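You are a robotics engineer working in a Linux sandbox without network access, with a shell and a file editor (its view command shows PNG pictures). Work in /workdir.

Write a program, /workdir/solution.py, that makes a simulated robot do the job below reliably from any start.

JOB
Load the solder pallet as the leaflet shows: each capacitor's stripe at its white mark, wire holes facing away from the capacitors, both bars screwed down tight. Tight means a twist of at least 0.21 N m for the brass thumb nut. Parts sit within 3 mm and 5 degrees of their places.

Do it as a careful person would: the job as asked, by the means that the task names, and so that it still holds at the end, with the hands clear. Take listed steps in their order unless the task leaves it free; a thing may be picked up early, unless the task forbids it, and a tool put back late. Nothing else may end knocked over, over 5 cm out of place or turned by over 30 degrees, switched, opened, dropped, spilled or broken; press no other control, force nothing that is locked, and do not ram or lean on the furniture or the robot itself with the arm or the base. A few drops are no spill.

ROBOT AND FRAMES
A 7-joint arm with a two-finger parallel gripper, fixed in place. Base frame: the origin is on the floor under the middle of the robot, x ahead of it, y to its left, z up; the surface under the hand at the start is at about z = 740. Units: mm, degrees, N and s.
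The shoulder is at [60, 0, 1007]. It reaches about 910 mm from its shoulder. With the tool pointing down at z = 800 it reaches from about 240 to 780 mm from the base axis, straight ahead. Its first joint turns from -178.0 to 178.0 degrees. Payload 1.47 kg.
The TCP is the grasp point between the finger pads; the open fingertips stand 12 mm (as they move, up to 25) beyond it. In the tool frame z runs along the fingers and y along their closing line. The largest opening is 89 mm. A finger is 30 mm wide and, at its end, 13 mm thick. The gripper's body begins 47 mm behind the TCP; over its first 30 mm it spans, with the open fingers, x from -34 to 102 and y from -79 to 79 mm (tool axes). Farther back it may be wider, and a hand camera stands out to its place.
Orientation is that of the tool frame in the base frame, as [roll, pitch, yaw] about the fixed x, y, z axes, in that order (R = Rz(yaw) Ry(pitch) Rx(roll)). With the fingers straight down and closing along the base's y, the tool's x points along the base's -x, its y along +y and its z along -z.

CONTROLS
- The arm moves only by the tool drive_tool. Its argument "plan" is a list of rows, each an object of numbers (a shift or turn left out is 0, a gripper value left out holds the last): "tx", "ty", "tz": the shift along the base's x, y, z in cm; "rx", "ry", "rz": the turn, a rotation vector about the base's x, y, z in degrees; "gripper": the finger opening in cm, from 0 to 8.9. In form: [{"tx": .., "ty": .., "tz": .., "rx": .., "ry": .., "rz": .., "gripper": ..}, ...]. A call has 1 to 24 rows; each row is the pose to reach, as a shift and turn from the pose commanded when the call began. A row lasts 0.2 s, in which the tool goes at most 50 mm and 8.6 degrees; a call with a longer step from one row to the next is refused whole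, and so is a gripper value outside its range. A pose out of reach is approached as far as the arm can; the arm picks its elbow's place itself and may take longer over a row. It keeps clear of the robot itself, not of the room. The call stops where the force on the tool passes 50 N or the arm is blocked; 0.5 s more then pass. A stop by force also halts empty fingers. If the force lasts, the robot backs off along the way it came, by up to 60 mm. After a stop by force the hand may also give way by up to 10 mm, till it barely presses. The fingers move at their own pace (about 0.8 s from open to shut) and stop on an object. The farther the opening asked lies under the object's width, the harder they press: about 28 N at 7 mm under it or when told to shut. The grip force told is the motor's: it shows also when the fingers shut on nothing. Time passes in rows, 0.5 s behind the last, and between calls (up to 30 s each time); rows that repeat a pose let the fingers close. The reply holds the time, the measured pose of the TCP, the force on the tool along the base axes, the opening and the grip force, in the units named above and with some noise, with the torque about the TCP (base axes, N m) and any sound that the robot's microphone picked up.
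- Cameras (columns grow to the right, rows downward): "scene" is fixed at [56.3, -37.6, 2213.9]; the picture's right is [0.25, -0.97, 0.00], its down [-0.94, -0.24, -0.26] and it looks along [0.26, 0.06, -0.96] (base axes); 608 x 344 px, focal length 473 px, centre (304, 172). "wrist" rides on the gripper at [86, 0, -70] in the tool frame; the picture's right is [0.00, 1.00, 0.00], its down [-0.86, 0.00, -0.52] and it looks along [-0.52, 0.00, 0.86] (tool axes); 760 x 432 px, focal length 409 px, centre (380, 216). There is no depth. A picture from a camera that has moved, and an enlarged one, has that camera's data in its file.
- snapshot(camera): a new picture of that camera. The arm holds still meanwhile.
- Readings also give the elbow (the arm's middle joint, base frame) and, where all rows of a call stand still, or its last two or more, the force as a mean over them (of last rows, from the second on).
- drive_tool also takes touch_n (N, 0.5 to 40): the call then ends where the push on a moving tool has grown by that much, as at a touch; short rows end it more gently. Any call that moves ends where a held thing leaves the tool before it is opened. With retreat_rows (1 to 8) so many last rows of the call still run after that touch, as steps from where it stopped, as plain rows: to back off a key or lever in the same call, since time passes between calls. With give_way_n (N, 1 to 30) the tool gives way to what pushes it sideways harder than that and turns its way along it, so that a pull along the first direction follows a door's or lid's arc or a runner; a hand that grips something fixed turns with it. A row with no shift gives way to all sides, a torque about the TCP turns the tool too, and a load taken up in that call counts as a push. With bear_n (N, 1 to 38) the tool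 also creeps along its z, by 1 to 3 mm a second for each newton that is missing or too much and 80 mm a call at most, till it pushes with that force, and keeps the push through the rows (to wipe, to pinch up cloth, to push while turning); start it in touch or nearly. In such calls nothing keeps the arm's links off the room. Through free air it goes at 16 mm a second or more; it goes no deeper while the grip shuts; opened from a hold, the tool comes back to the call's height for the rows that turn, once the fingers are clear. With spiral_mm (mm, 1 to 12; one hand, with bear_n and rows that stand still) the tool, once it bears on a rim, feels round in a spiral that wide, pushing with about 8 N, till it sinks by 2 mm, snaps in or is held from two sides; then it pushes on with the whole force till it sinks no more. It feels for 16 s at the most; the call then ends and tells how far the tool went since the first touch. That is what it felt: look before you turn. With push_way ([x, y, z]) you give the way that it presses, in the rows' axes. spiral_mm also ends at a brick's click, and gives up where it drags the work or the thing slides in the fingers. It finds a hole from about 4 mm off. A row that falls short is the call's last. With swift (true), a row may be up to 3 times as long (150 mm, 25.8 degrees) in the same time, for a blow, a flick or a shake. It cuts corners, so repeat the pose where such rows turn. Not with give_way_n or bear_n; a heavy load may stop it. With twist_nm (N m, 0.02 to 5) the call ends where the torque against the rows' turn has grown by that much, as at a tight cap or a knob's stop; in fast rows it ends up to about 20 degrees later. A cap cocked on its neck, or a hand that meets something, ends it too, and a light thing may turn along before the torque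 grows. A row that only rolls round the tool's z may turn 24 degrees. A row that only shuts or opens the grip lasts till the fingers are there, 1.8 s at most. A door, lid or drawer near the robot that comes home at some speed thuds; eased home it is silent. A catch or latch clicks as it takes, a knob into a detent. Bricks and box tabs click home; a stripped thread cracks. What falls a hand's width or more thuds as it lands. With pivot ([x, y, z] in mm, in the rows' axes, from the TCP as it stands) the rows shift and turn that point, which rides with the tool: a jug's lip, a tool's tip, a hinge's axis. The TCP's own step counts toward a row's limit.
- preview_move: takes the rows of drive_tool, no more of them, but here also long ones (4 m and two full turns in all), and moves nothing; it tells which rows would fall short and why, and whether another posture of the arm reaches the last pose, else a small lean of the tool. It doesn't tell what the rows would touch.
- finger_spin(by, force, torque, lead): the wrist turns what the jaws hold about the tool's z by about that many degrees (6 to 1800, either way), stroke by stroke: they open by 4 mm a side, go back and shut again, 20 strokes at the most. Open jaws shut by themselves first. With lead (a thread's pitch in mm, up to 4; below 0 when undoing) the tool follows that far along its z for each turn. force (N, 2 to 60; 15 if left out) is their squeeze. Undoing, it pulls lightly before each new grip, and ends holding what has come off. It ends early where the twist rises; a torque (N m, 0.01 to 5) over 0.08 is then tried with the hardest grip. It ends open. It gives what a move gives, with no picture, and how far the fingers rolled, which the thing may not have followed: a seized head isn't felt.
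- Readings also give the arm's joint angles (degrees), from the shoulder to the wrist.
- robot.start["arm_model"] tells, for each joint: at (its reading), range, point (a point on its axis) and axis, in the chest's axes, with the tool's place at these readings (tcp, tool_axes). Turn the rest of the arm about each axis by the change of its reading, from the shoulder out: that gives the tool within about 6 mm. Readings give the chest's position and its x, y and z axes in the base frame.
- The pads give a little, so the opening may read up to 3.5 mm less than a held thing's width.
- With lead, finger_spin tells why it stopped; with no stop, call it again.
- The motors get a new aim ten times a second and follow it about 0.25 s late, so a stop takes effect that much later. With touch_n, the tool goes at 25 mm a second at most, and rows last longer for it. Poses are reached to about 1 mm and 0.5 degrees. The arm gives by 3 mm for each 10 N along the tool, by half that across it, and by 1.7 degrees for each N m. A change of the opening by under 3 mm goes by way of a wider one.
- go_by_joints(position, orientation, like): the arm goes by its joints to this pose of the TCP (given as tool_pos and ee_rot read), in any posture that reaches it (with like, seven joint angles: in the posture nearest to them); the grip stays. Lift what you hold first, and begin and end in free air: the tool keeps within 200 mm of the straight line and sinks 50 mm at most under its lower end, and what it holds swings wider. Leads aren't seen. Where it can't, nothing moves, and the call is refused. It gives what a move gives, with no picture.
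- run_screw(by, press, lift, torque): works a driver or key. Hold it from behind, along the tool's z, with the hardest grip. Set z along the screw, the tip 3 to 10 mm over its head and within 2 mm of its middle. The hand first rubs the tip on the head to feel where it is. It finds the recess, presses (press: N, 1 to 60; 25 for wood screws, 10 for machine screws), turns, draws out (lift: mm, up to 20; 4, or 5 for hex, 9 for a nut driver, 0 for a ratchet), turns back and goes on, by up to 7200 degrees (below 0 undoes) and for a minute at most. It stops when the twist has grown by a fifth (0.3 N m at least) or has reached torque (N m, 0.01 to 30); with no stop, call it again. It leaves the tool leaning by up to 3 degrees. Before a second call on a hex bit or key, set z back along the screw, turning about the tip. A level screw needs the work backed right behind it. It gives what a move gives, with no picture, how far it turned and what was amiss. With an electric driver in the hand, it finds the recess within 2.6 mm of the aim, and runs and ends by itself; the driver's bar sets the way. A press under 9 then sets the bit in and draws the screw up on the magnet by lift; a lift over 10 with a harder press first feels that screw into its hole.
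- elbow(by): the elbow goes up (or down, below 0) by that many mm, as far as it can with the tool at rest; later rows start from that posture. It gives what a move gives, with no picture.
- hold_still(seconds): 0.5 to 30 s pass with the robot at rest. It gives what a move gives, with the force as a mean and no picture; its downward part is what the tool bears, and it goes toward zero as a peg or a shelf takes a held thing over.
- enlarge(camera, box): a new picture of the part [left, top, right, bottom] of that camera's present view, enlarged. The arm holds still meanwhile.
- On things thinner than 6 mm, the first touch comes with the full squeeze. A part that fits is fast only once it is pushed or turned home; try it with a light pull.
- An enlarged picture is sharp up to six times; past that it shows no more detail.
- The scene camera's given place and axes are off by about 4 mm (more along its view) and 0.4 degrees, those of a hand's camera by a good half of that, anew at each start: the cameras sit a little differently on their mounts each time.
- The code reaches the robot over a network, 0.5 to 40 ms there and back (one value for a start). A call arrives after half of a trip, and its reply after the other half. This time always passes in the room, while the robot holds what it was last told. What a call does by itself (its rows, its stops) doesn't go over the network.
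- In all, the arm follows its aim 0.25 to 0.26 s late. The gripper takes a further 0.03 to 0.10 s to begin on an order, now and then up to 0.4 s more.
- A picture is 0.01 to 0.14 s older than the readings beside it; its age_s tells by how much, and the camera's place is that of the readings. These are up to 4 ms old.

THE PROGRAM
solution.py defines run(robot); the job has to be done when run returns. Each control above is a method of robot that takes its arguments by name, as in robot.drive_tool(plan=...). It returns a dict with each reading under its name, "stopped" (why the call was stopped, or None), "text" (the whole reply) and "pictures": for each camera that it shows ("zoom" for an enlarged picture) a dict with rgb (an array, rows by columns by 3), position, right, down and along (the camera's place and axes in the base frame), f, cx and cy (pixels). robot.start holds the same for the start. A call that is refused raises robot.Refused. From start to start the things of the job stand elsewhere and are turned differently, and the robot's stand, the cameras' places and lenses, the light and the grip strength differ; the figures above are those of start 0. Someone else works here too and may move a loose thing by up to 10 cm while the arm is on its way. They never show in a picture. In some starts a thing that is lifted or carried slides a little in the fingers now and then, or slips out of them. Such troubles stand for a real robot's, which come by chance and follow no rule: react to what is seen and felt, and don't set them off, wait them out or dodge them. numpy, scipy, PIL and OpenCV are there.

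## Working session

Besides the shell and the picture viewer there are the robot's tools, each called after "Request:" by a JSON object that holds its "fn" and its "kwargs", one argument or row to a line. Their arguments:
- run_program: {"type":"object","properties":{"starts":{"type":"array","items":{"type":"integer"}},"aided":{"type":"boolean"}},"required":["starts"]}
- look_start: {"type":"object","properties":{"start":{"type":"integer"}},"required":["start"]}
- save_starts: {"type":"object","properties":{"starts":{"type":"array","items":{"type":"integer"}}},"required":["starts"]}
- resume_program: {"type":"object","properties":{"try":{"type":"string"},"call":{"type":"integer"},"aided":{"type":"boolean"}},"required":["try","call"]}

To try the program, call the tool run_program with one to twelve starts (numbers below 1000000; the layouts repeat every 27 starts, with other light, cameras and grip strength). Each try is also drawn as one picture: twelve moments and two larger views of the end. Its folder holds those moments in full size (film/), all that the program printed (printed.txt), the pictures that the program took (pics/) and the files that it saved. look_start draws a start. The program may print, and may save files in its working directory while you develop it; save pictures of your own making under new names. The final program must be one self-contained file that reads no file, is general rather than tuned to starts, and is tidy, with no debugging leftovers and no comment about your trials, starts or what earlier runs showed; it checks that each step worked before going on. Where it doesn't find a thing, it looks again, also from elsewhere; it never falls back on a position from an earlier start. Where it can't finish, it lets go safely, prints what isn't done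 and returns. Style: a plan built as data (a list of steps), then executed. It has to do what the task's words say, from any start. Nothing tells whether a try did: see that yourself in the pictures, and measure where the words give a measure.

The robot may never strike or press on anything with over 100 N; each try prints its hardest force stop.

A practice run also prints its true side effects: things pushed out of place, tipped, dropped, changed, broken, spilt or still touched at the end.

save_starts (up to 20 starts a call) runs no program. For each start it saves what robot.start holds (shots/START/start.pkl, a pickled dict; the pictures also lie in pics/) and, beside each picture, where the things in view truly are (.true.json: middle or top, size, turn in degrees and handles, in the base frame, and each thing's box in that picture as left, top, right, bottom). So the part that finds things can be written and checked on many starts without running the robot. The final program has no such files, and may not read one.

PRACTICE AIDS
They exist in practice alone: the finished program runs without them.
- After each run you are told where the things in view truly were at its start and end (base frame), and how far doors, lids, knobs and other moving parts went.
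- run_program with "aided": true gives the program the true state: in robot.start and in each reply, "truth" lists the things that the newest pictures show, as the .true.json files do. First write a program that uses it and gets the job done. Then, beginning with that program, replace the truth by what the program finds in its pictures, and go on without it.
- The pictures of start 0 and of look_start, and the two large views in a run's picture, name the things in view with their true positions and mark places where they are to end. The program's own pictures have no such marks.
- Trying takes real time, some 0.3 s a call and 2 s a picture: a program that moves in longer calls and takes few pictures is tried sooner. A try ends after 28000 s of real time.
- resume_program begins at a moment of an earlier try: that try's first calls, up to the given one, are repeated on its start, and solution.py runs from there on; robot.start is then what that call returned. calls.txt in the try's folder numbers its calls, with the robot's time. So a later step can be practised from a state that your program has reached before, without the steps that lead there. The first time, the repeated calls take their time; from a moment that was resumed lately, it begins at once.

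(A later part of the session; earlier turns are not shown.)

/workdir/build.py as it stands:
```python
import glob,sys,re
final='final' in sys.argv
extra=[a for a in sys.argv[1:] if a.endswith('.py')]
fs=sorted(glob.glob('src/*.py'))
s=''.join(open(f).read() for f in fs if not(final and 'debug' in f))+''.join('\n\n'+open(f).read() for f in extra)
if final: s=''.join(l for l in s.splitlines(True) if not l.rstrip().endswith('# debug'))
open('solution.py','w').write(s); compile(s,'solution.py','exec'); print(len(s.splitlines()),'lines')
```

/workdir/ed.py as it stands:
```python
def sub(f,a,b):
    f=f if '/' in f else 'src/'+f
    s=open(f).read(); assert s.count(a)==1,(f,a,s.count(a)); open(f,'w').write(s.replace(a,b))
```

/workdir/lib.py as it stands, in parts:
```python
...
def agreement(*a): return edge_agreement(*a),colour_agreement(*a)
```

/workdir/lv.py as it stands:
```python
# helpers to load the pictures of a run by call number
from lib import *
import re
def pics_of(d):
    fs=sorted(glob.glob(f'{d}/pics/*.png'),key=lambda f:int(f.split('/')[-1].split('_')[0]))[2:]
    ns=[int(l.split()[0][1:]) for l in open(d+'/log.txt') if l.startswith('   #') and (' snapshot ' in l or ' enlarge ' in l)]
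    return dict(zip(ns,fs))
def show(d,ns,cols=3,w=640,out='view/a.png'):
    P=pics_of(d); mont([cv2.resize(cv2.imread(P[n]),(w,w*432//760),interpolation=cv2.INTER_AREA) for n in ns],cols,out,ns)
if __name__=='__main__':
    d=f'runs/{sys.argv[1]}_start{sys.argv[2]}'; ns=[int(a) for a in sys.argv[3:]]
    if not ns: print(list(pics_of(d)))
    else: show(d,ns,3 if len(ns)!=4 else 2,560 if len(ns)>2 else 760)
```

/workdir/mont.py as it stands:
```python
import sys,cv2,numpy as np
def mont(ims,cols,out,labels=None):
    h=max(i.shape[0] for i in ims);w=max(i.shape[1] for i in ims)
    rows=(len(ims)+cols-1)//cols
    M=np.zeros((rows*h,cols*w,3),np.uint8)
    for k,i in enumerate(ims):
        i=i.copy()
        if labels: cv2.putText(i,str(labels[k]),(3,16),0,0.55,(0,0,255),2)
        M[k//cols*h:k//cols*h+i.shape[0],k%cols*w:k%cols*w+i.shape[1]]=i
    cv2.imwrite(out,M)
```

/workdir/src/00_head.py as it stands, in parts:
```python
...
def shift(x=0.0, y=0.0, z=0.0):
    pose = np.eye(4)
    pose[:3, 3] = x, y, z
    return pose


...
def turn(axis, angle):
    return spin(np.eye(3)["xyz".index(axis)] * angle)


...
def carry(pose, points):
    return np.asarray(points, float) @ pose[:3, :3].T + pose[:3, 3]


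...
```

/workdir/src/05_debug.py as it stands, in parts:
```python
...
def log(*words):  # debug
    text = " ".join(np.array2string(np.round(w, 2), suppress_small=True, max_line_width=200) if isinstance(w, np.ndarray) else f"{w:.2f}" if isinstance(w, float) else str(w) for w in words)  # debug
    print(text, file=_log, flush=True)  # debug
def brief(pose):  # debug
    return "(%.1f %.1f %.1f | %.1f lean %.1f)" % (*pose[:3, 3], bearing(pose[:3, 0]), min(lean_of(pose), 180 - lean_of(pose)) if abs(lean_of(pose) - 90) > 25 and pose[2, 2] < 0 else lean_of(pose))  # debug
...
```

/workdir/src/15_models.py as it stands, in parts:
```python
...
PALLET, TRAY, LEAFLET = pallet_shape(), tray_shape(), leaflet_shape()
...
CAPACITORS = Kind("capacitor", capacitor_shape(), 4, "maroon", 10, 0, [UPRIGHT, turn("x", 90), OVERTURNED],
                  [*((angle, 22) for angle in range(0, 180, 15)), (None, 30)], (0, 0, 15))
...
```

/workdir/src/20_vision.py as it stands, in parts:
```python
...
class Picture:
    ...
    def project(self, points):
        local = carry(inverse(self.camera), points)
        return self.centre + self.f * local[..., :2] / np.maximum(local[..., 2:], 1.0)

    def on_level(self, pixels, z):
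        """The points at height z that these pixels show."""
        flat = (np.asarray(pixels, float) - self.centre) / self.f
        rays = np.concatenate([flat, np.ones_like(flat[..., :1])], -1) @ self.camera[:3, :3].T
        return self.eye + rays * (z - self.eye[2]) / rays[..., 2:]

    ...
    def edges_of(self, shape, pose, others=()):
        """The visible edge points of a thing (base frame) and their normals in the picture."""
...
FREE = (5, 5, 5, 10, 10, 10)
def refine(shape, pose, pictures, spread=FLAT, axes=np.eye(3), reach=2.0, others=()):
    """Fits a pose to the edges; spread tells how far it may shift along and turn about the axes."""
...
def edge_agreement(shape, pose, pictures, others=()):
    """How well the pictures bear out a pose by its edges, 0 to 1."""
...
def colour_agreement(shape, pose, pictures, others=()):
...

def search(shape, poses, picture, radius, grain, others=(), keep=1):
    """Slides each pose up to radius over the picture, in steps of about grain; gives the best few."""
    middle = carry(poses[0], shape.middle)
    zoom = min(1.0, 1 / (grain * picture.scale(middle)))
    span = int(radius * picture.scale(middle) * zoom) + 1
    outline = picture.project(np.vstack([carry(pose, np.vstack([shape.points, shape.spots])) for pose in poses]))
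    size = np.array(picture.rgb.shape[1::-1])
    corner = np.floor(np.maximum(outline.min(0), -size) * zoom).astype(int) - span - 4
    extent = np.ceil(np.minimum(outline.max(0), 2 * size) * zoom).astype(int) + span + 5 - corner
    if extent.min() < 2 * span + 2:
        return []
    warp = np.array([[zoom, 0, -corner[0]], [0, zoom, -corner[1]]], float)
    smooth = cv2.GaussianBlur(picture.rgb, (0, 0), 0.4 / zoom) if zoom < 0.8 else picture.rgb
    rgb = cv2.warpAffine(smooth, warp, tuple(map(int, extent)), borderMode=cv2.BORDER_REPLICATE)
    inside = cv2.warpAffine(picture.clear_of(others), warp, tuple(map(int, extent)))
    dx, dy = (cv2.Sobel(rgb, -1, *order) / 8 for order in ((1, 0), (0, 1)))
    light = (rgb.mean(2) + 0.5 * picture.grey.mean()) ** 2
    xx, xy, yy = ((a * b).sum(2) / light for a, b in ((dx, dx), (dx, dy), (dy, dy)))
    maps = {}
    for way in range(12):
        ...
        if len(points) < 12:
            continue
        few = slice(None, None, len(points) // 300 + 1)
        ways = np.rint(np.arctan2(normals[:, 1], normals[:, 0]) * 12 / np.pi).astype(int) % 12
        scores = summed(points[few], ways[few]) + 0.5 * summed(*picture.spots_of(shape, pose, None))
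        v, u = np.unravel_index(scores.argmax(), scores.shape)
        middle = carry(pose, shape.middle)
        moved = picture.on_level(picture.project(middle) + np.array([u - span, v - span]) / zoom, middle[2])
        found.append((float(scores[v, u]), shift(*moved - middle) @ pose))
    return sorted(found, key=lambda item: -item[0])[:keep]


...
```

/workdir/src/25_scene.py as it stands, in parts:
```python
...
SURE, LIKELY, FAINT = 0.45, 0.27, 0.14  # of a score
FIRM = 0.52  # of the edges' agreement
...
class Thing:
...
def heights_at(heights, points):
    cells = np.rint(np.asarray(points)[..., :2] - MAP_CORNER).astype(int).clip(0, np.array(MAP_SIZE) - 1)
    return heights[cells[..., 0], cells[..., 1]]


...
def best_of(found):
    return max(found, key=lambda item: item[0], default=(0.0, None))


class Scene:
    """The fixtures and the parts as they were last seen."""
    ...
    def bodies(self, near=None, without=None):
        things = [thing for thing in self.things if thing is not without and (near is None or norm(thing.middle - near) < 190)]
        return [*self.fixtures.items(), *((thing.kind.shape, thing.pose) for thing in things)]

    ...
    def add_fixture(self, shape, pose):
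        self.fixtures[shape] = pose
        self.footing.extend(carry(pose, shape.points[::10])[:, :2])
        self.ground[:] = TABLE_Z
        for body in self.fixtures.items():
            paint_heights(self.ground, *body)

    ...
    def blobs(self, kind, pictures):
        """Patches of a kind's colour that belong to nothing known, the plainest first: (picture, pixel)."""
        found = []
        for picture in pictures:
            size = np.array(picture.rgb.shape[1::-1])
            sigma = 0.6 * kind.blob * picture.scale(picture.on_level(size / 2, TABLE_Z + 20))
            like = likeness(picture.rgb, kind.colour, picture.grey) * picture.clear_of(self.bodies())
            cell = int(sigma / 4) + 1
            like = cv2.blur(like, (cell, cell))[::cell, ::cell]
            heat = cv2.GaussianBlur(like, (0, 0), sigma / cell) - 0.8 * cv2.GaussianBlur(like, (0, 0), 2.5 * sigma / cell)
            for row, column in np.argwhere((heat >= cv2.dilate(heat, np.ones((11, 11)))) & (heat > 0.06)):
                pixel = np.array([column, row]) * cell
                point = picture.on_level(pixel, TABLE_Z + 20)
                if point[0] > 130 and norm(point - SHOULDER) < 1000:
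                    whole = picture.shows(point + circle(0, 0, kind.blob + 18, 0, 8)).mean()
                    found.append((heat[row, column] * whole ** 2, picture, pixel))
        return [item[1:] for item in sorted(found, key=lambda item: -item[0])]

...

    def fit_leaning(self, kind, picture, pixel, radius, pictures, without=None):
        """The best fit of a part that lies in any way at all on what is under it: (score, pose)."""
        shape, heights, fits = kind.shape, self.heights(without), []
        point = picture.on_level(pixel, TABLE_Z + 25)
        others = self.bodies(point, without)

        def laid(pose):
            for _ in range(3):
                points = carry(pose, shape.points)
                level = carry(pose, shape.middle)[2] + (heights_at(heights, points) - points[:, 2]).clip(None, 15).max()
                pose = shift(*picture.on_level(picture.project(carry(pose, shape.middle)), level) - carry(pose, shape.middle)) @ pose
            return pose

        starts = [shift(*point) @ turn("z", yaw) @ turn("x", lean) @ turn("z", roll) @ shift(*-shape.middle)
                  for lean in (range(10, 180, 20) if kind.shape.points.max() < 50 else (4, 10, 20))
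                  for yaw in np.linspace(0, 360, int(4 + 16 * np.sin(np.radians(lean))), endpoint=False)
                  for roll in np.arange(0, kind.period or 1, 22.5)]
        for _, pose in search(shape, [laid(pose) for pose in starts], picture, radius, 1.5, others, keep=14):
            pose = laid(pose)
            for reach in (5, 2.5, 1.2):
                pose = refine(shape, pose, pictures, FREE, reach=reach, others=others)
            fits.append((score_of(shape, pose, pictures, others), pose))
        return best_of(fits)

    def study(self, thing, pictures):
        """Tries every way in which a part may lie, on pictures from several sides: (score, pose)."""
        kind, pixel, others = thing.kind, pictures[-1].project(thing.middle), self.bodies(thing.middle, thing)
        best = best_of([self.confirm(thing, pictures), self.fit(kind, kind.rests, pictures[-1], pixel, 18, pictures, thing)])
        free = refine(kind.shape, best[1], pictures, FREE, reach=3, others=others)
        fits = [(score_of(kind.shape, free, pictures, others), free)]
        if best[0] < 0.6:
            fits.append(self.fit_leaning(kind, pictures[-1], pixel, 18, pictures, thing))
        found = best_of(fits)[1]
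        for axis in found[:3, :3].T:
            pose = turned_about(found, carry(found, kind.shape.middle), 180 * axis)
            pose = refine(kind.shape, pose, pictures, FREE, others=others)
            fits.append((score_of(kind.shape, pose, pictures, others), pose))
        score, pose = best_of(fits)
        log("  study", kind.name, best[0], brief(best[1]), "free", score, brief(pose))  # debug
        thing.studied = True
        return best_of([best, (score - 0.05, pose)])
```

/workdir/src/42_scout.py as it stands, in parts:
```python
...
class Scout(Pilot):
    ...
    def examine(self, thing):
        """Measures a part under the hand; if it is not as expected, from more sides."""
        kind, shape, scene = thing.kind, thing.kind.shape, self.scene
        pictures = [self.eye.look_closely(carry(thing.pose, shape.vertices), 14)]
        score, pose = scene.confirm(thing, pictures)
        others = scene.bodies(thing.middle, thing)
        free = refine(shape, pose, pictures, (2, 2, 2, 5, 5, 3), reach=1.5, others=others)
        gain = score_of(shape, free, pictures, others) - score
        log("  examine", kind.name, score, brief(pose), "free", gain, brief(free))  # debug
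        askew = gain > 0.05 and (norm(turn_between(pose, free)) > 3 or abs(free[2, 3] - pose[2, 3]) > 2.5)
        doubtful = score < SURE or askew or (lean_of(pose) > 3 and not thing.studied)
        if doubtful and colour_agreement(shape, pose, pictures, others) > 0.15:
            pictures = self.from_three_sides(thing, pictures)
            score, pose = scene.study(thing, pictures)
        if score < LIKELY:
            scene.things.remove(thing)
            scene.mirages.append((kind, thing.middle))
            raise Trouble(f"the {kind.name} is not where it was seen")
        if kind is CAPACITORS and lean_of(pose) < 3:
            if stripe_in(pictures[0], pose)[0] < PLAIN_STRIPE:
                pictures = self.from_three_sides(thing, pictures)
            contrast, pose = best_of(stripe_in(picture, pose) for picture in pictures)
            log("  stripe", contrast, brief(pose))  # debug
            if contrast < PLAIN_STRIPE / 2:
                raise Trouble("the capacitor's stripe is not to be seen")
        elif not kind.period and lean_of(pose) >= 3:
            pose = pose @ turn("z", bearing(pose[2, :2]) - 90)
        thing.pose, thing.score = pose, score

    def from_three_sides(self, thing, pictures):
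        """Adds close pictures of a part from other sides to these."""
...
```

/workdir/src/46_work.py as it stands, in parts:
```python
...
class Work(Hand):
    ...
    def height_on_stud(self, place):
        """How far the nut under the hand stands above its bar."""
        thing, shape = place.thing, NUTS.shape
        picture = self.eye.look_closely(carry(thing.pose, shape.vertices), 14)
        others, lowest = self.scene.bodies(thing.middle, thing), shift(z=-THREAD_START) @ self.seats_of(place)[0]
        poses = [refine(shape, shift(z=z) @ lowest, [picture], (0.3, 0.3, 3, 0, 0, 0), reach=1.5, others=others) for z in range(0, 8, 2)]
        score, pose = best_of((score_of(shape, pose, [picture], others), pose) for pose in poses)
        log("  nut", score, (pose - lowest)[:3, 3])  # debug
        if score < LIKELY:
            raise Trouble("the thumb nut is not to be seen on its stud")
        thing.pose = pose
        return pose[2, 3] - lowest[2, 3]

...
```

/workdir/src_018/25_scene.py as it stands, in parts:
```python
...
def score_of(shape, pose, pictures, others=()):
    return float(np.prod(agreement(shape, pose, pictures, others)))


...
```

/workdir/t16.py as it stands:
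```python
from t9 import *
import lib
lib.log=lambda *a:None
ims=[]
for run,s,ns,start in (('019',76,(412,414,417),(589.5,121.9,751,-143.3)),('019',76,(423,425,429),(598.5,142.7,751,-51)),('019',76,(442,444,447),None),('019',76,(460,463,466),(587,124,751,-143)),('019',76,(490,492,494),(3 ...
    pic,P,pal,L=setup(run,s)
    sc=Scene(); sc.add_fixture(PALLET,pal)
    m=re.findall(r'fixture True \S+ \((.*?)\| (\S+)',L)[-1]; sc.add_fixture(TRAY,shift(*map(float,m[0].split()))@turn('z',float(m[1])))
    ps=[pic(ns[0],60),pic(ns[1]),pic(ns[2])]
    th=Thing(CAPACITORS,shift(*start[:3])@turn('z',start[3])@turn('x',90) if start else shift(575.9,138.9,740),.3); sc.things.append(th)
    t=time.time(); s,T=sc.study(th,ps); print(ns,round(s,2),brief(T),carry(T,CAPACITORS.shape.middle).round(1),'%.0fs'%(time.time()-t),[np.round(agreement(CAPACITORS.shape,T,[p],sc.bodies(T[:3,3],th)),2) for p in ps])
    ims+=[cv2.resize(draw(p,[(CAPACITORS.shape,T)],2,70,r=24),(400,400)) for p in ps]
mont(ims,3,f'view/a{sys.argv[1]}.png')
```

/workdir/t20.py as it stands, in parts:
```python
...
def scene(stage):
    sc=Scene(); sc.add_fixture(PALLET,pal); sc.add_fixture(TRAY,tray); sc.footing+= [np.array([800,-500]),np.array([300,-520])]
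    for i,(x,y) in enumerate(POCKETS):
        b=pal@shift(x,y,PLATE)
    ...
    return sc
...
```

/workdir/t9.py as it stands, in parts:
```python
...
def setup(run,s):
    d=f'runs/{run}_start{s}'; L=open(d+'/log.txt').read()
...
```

```bash
cd /workdir && export OMP_NUM_THREADS=1 OPENBLAS_NUM_THREADS=1 && python - <<'E'
from ed import sub
old=open('src/25_scene.py').read()
a=old.index('    def fit_leaning'); b=old.index('    def study')
new='''    def fit_leaning(self, thing, pictures):
        """The best fit of a part that lies in any way at all on what is under it: (score, pose)."""
        kind, shape, heights, fits = thing.kind, thing.kind.shape, self.heights(thing), []
        others = self.bodies(thing.middle, thing)

        def laid(pose, picture):
            for _ in range(3):
                points, middle = carry(pose, shape.points), carry(pose, shape.middle)
                level = middle[2] + (heights_at(heights, points) - points[:, 2]).clip(None, 15).max()
                pose = shift(*picture.on_level(picture.project(middle), level) - middle) @ pose
            return pose

        starts = [shift(*thing.middle) @ turn("z", yaw) @ turn("x", lean) @ turn("z", roll) @ shift(*-shape.middle)
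                  for lean in (range(10, 180, 20) if shape.points.max() < 50 else (4, 10, 20))
                  for yaw in np.linspace(0, 360, int(4 + 16 * np.sin(np.radians(lean))), endpoint=False)
                  for roll in np.arange(0, kind.period or 1, 22.5)]
        for picture in pictures:
            for _, pose in search(shape, [laid(pose, picture) for pose in starts], picture, 18, 1.5, others, keep=9):
                pose = laid(pose, picture)
                for reach in (5, 2.5, 1.2):
                    pose = refine(shape, pose, pictures, FREE, reach=reach, others=others)
                fits.append((score_of(shape, pose, pictures, others), pose))
            if best_of(fits)[0] > 0.6:
                break
        return best_of(fits)

'''
open('src/25_scene.py','w').write(old[:a]+new+old[b:])
sub('25_scene.py','self.fit_leaning(kind, pictures[-1], pixel, 18, pictures, thing)','self.fit_leaning(thing, pictures)')
E
grep -n fit_leaning src/*.py; (python t16.py 0 > o0.txt & python t16.py 1 > o1.txt; wait; cat o0.txt o1.txt)
```

```text
src/25_scene.py:234:    def fit_leaning(self, thing, pictures):
src/25_scene.py:267:            fits.append(self.fit_leaning(thing, pictures))
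(412, 414, 417) 0.26 (582.1 138.0 772.6 | 119.3 lean 10.7) [579.3 137.8 757.4] 13s [array([0.58, 0.81]), array([0.41, 0.67]), array([0.41, 0.47])]
(442, 444, 447) 0.27 (588.0 127.2 751.0 | -141.1 lean 90.0) [578.3 139.2 751. ] 13s [array([0.48, 0.62]), array([0.47, 0.4 ]), array([0.65, 0.52])]
(490, 492, 494) 0.4 (375.0 -475.1 751.0 | 89.9 lean 90.0) [ 390.5 -475.2  751. ] 10s [array([0.71, 0.42]), array([0.74, 0.64]), array([0.77, 0.55])]
(423, 425, 429) 0.43 (570.7 148.3 750.5 | 36.5 lean 71.4) [579.6 136.8 755.4] 11s [array([0.84, 0.76]), array([0.86, 0.5 ]), array([0.78, 0.53])]
(460, 463, 466) 0.37 (570.6 148.3 750.8 | 38.7 lean 71.5) [579.6 136.7 755.7] 11s [array([0.84, 0.62]), array([0.79, 0.44]), array([0.86, 0.47])]
(375, 379, 383) 0.45 (570.3 148.7 750.7 | 38.4 lean 72.2) [579.5 137.2 755.4] 9s [array([0.81, 0.63]), array([0.82, 0.6 ]), array([0.82, 0.62])]
```

```bash
cd /workdir && export OMP_NUM_THREADS=1 OPENBLAS_NUM_THREADS=1 && cat > t24.py <<'E'
from t9 import *
import lib
lib.log=lambda *a:None
for run,s,ns,start in (('019',76,(412,414,417),(589.5,121.9,751,-143.3)),('019',76,(442,444,447),None))[int(sys.argv[1])::2]:
    pic,P,pal,L=setup(run,s)
    sc=Scene(); sc.add_fixture(PALLET,pal)
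    m=re.findall(r'fixture True \S+ \((.*?)\| (\S+)',L)[-1]; sc.add_fixture(TRAY,shift(*map(float,m[0].split()))@turn('z',float(m[1])))
    ps=[pic(ns[0],60),pic(ns[1]),pic(ns[2])]
    th=Thing(CAPACITORS,shift(*start[:3])@turn('z',start[3])@turn('x',90) if start else shift(575.9,138.9,740),.3); sc.things.append(th)
    shape=CAPACITORS.shape; others=sc.bodies(th.middle,th); heights=sc.heights(th)
    G=shift(570.7,148.4,750.6)@turn('z',37.7)@turn('x',71.5); G=refine(shape,G,ps,FREE,others=others); print(brief(G),agreement(shape,G,ps,others))
    def laid(pose, picture):
        for _ in range(3):
            points, middle = carry(pose, shape.points), carry(pose, shape.middle)
            level = middle[2] + (heights_at(heights, points) - points[:, 2]).clip(None, 15).max()
            pose = shift(*picture.on_level(picture.project(middle), level) - middle) @ pose
        return pose
    print('laid G', carry(laid(G,ps[0]),shape.middle), carry(G,shape.middle))
    starts = [shift(*th.middle) @ turn("z", yaw) @ turn("x", lean) @ shift(*-shape.middle) for lean in range(10, 180, 20) for yaw in np.linspace(0, 360, int(4 + 16 * np.sin(np.radians(lean))), endpoint=False)]
    for p in ps:
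        found=search(shape,[laid(q,p) for q in starts],p,18,1.5,others,keep=200)
        for i,(sc_,q) in enumerate(found):
            ang=np.degrees(np.arccos(abs(q[:3,2]@G[:3,2])))
            if i<3 or ang<16:
                q=laid(q,p); q0=q
                for reach in (5,2.5,1.2): q=refine(shape,q,ps,FREE,reach=reach,others=others)
                print(i,round(sc_,2),round(ang),round(q0[:3,2]@G[:3,2]),(carry(q0,shape.middle)-carry(G,shape.middle)).round(1),'->',round(np.degrees(np.arccos(abs(q[:3,2]@G[:3,2])))),np.round(agreement(shape,q,ps,others),2))
        print()
E
(python t24.py 0 > o0.txt & python t24.py 1 > o1.txt; wait; cat o0.txt o1.txt)
```

```text
(570.6 148.2 750.6 | 38.0 lean 71.5) (0.8003694386290922, 0.48425161838531494)
laid G [576.67800019 147.41025101 772.76853582] [579.59913876 136.73005469 755.4770526 ]
0 0.69 70 0 [4.7 0.1 0.5] -> 66 [0.47 0.62]
1 0.61 60 0 [4.5 0.7 1.6] -> 58 [0.4  0.47]
2 0.6 79 0 [4.2 1.8 0.5] -> 71 [0.41 0.56]
24 0.49 9 -1 [-0.8 13.2 17.4] -> 7 [0.33 0.32]
56 0.44 9 -1 [-1.7 11.4 17.4] -> 3 [0.36 0.36]
117 0.37 1 1 [-3.5 12.7 17.7] -> 1 [0.31 0.27]

0 0.69 89 0 [12.2  5.5 14.7] -> 89 [0.4  0.32]
1 0.65 55 -1 [-0.9  5.   2.1] -> 56 [0.41 0.62]
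2 0.65 33 -1 [ 8.7  6.  14.7] -> 30 [0.44 0.38]
10 0.56 1 1 [ 6.   2.4 11.7] -> 3 [0.4  0.34]
18 0.52 9 -1 [ 8.8  3.2 11. ] -> 9 [0.46 0.35]
42 0.46 9 -1 [11.1  3.8 12.3] -> 1 [0.4  0.32]

0 0.62 76 0 [-1.5 -0.3  1.6] -> 71 [0.42 0.46]
1 0.6 84 0 [ 6.9 12.4  9.1] -> 88 [0.41 0.56]
2 0.59 63 0 [-8.7  0.5 14.4] -> 66 [0.42 0.45]
32 0.48 1 1 [-7.2 -2.  12.9] -> 2 [0.37 0.4 ]
38 0.47 9 -1 [-5.2 -1.9 13.2] -> 15 [0.31 0.24]
43 0.46 9 -1 [-1.1  0.1  0.6] -> 1 [0.73 0.5 ]

(570.7 148.5 750.6 | 37.7 lean 71.5) (0.8247078317685723, 0.5352211594581604)
laid G [585.75769028 142.82620205 770.26666084] [579.67260466 136.90799016 755.52099614]
0 0.7 56 -1 [3.9 3.2 2. ] -> 47 [0.43 0.56]
1 0.68 33 -1 [1.5 2.9 1.5] -> 31 [0.48 0.51]
2 0.65 70 0 [2.  7.5 2. ] -> 72 [0.44 0.43]
31 0.48 9 -1 [ 7.1  2.4 10.9] -> 7 [0.41 0.44]
39 0.47 2 1 [ 8.   9.1 17.5] -> 3 [0.33 0.34]
52 0.45 9 -1 [ 8.9  6.2 15.2] -> 8 [0.34 0.37]

0 0.67 81 0 [-7.9 -0.3  2. ] -> 74 [0.36 0.46]
1 0.64 73 0 [-0.2 -1.5  0.5] -> 75 [0.46 0.64]
2 0.62 81 0 [ 2.4 -4.   0.5] -> 82 [0.43 0.56]
55 0.42 9 -1 [-1.9 -4.1 -0.6] -> 1 [0.64 0.43]
98 0.38 9 -1 [-2.3 -3.7  0.2] -> 1 [0.64 0.42]
108 0.36 2 1 [-10.9   5.9  15.9] -> 7 [0.32 0.29]

0 0.67 42 -1 [ 4.  -4.3  2. ] -> 24 [0.45 0.52]
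1 0.65 45 -1 [ 6.6  0.  16.2] -> 34 [0.34 0.41]
2 0.64 64 0 [ 2.3 -2.3  0.5] -> 71 [0.45 0.62]
14 0.57 2 1 [-0.1  0.2  0.4] -> 0 [0.83 0.53]
49 0.48 9 -1 [-1.2 -0.7  0.2] -> 1 [0.68 0.51]
52 0.47 9 -1 [ 0.2 -4.4  0.5] -> 1 [0.64 0.43]
```

```bash
cd /workdir && export OMP_NUM_THREADS=1 OPENBLAS_NUM_THREADS=1 && python - <<'E'
from ed import sub
old=open('src/25_scene.py').read()
a=old.index('    def fit_leaning'); b=old.index('    def study')
new='''    def fit_leaning(self, thing, pictures, fits):
        """Adds fits of a part that lies in any way at all: on what is under it, then round the best middle so far."""
        shape, heights, picture = thing.kind.shape, self.heights(thing), pictures[-1]
        others = self.bodies(thing.middle, thing)

        def laid(pose):
            for _ in range(3):
                points, middle = carry(pose, shape.points), carry(pose, shape.middle)
                level = middle[2] + (heights_at(heights, points) - points[:, 2]).clip(None, 15).max()
                pose = shift(*picture.on_level(picture.project(middle), level) - middle) @ pose
            return pose

        def fitted(pose):
            for reach in (5, 2.5, 1.2):
                pose = refine(shape, pose, pictures, FREE, reach=reach, others=others)
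            return score_of(shape, pose, pictures, others), pose

        turns = [turn("z", yaw) @ turn("x", lean) @ turn("z", roll) @ shift(*-shape.middle)
                 for lean in (range(10, 180, 20) if shape.points.max() < 50 else (4, 10, 20))
                 for yaw in np.linspace(0, 360, int(4 + 16 * np.sin(np.radians(lean))), endpoint=False)
                 for roll in np.arange(0, thing.kind.period or 1, 22.5)]
        starts = [laid(shift(*thing.middle) @ pose) for pose in turns]
        fits += [fitted(laid(pose)) for _, pose in search(shape, starts, picture, 18, 1.5, others, keep=10)]
        if best_of(fits)[0] < 0.6:
            starts = shift(*carry(best_of(fits)[1], shape.middle)) @ np.array(turns)
            votes = np.sum([[score for score, _ in slide(shape, starts, view, 3, 1.2, others)] for view in pictures], 0)
            fits += map(fitted, starts[np.argsort(-votes)[:14]])

'''
open('src/25_scene.py','w').write(old[:a]+new+old[b:])
sub('25_scene.py','fits.append(self.fit_leaning(thing, pictures))','self.fit_leaning(thing, pictures, fits)')
sub('20_vision.py','''def search(shape, poses, picture, radius, grain, others=(), keep=1):
    """Slides each pose up to radius over the picture, in steps of about grain; gives the best few."""''','''def slide(shape, poses, picture, radius, grain, others=()):
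    """Slides each pose up to radius over the picture, in steps of about grain, to where it matches best."""''')
sub('20_vision.py','''    if extent.min() < 2 * span + 2:
        return []
''','''    if extent.min() < 2 * span + 2:
        return [(0.0, None)] * len(poses)
''')
sub('20_vision.py','''    found = []
    for pose in poses:
        points, normals = picture.edges_of(shape, pose, None)
        if len(points) < 12:
            continue
''','''    def matched(pose):
        points, normals = picture.edges_of(shape, pose, None)
        if len(points) < 12:
            return 0.0, None
''')
sub('20_vision.py','''        found.append((float(scores[v, u]), shift(*moved - middle) @ pose))
    return sorted(found, key=lambda item: -item[0])[:keep]
''','''        return float(scores[v, u]), shift(*moved - middle) @ pose

    return [matched(pose) for pose in poses]


def search(shape, poses, picture, radius, grain, others=(), keep=1):
    """The few poses that match best once they are slid: (score, pose)."""
    found = [item for item in slide(shape, poses, picture, radius, grain, others) if item[1] is not None]
    return sorted(found, key=lambda item: -item[0])[:keep]
''')
E
(python t16.py 0 > o0.txt & python t16.py 1 > o1.txt; wait; cat o0.txt o1.txt)
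```

```text
(412, 414, 417) 0.34 (570.5 148.2 750.6 | 38.1 lean 71.5) [579.6 136.7 755.5] 7s [array([0.77, 0.41]), array([0.78, 0.49]), array([0.84, 0.54])]
(442, 444, 447) 0.39 (570.7 148.5 750.6 | 37.6 lean 71.5) [579.7 136.9 755.5] 7s [array([0.84, 0.62]), array([0.71, 0.36]), array([0.87, 0.6 ])]
(490, 492, 494) 0.4 (375.0 -475.1 751.0 | 89.9 lean 90.0) [ 390.5 -475.2  751. ] 8s [array([0.71, 0.42]), array([0.74, 0.64]), array([0.77, 0.55])]
(423, 425, 429) 0.36 (570.7 148.3 750.5 | 37.8 lean 71.5) [579.6 136.8 755.4] 7s [array([0.83, 0.69]), array([0.86, 0.4 ]), array([0.79, 0.44])]
(460, 463, 466) 0.36 (570.7 148.2 750.7 | 37.8 lean 71.5) [579.6 136.7 755.6] 7s [array([0.83, 0.68]), array([0.8 , 0.37]), array([0.86, 0.45])]
(375, 379, 383) 0.48 (570.3 148.6 750.7 | 36.0 lean 72.1) [579.5 137.2 755.4] 8s [array([0.8 , 0.71]), array([0.82, 0.56]), array([0.82, 0.67])]
```

```bash
cd /workdir && grep -h "^  nut " runs/019_*/log.txt | awk '{print $2}' | sort -n | tr '\n' ' '; echo; grep -h "^  examine thumb" runs/019_*/log.txt | awk '{print $4}' | sort -n | tr '\n' ' '; echo; for k in board "blue relay" "black relay" capacitor terminal bar; do echo $k; grep -h "^  examine $k" runs/019_*/log.txt | sed 's/^  examine [a-z ]*//' | awk '{print $1}' | sort -n | awk '{a[NR]=$1} END{print a[1],a[2],a[3],a[int(NR*.1)],a[int(NR*.25)],a[int(NR/2)],a[NR],NR}'; done
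```

```text
0.14 0.76 0.76 0.78 0.78 0.80 0.81 0.81 0.81 0.81 0.82 0.83 0.83 0.85 0.85 0.86 0.86 0.87 0.87 0.88 0.88 
0.23 0.68 0.73 0.75 0.77 0.77 0.78 0.78 0.78 0.78 0.79 0.79 0.80 0.80 0.80 0.81 0.81 0.82 0.82 0.82 0.82 0.83 0.83 0.83 0.83 0.84 0.84 0.84 0.84 0.85 0.85 0.85 0.85 0.85 0.85 0.86 0.87 0.88 0.89 0.89 
board
0.00 0.06 0.54 0.81 0.84 0.87 0.92 116
blue relay
0.58 0.61 0.62 0.85 0.87 0.90 0.95 81
black relay
0.43 0.47 0.51 0.60 0.74 0.91 0.99 88
capacitor
0.04 0.20 0.25 0.54 0.61 0.67 0.78 157
terminal
0.40 0.40 0.44 0.59 0.60 0.62 0.75 181
bar
0.68 0.80 0.83 0.87 0.92 0.95 0.97 65
```

```bash
cd /workdir && export OMP_NUM_THREADS=1 OPENBLAS_NUM_THREADS=1 && python - <<'E'
from ed import sub
sub('42_scout.py','''        if doubtful and colour_agreement(shape, pose, pictures, others) > 0.15:
            pictures = self.from_three_sides(thing, pictures)
            score, pose = scene.study(thing, pictures)
        if score < LIKELY:
''','''        if doubtful and (colour_agreement(shape, pose, pictures, others) > 0.15 or edge_agreement(shape, pose, pictures, others) > FIRM):
            pictures = self.from_three_sides(thing, pictures)
            score, pose = scene.study(thing, pictures)
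        if score < (FAINT if edge_agreement(shape, pose, pictures, others) > 0.68 else LIKELY):
''')
sub('46_work.py','''        score, pose = best_of((score_of(shape, pose, [picture], others), pose) for pose in poses)
        log("  nut", score, (pose - lowest)[:3, 3])  # debug
        if score < LIKELY:
''','''        edges, pose = best_of((edge_agreement(shape, pose, [picture], others), pose) for pose in poses)
        log("  nut", edges, (pose - lowest)[:3, 3])  # debug
        if edges < FIRM:
''')
E
cat t22.py; (python t22.py 0 > o0.txt 2>&1 & python t22.py 1 > o1.txt 2>&1; wait; tail -n 30 o0.txt o1.txt | cut -c1-220)
```

```text
# chains of moves till a part is seated
from lib import *
import lib; lib.log=lambda *a:None
pal=shift(450,0,740)@turn('z',-90); tray=pal@shift(-295,36,0)
sc=Scene(); sc.add_fixture(PALLET,pal); sc.add_fixture(TRAY,tray); sc.footing+= [np.array([800,-500]),np.array([300,-520])]
tool=tool_pose((450,0,900),0); rng=np.random.default_rng(0)
for kind in [NUTS,TERMINALS][int(sys.argv[1])::2]:
  for ri,rest in enumerate(kind.rests[1:]):
   for spot in (carry(tray,(75,0,12)),np.array([700,-300,740.])):
    if kind is BARS and spot[2]>740: continue
    pose=resting(kind.shape,rest,rng.uniform(0,360),spot); th=Thing(kind,pose,.8); sc.things=[th]; out=[]; t=time.time()
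    seats=[pal@shift(30.9,0,61.6 if kind is not BARS else 43)]
    for k in range(6):
        m=next(moves_for(sc,th,seats,tool),None)
        if m is None: out.append('NONE'); break
        out.append('%s c%.0f w%.0f l%.0f>%.0f%s'%('SEAT' if m.goal is seats[0] else '%.0f'%lean_of(m.goal),m.cost,m.grasp.width,180-lean_of(th.pose@m.grasp.entry),180-lean_of(m.goal@m.grasp.tool),' T'*(norm(m.grasp.tool-m.grasp.entry)>.01)))
        if m.goal is seats[0]: break
        th.pose=resting(kind.shape,np.round(turn("z",-bearing(m.goal[:3,0]))@m.goal*(np.arange(4)<3))+np.diag([0,0,0,1]),bearing(m.goal[:3,0]),carry(m.goal,kind.shape.middle)*[1,1,0]+740*UP) if lean_of(m.goal)>60 else resting(kind.shape,UPRIGHT,bearing(m.goal[:3,0]),carry(m.goal,kind.shape.middle)*[1,1,0]+740*UP); th.laid=abs(m.goal[2,2])<.5
    print(kind.name,rest[2,:3].round(),spot[2],out,'%.0fs'%(time.time()-t),flush=True)
==> o0.txt <==
thumb nut [ 0.  0. -1.] 752.0 ['105 c9 w27 l20>55', '0 c10 w27 l60>30', 'SEAT c0 w27 l0>0'] 8s
thumb nut [ 0.  0. -1.] 740.0 ['105 c8 w27 l20>55', '0 c10 w27 l60>30', 'SEAT c0 w27 l0>0'] 9s
thumb nut [0. 1. 0.] 752.0 ['0 c11 w27 l60>30', 'SEAT c0 w27 l0>0'] 2s
thumb nut [0. 1. 0.] 740.0 ['90 c14 w27 l15>15', '0 c12 w27 l40>50', 'SEAT c0 w27 l0>0'] 6s

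==> o1.txt <==
terminal block [ 0. -1.  0.] 752.0 ['15 c14 w26 l60>15', 'SEAT c0 w14 l0>0'] 1s
terminal block [ 0. -1.  0.] 740.0 ['15 c12 w26 l30>45', 'SEAT c0 w14 l0>0'] 1s
terminal block [0. 1. 0.] 752.0 ['15 c12 w26 l40>35', 'SEAT c1 w14 l0>0'] 1s
terminal block [0. 1. 0.] 740.0 ['90 c13 w26 l10>10', '15 c10 w26 l30>45', 'SEAT c0 w14 l0>0'] 4s
terminal block [-1.  0.  0.] 752.0 ['0 c10 w14 l50>40', 'SEAT c0 w14 l0>0'] 1s
terminal block [-1.  0.  0.] 740.0 ['90 c13 w14 l10>10', '0 c10 w14 l50>40', 'SEAT c0 w14 l0>0'] 5s
terminal block [1. 0. 0.] 752.0 ['15 c10 w14 l30>45', 'SEAT c0 w26 l0>0'] 2s
terminal block [1. 0. 0.] 740.0 ['0 c10 w14 l50>40', 'SEAT c0 w26 l0>0'] 1s
terminal block [ 0.  0. -1.] 752.0 ['90 c24 w14 l30>60', '0 c10 w14 l50>40', 'SEAT c0 w14 l0>0'] 2s
terminal block [ 0.  0. -1.] 740.0 ['105 c9 w14 l20>55', '0 c10 w14 l50>40', 'SEAT c0 w14 l0>0'] 6s
```

```bash
cd /workdir
python build.py && python chk.py | tail -n 8; rm -rf src_020; cp -r src src_020; df -h /workdir | tail -n 1; du -sh runs
```

```text
1989 lines
unused local pallet overview
unused local side overview
unused local sign look_around
unused local pivot fit_in_hand
unused local seat seats_of
unused local nut_level make_plan
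unused {'run', '_pickle'}
unused methods set()
/dev/vda        252G  3.2G   79G   4% /
1.7G	runs
```

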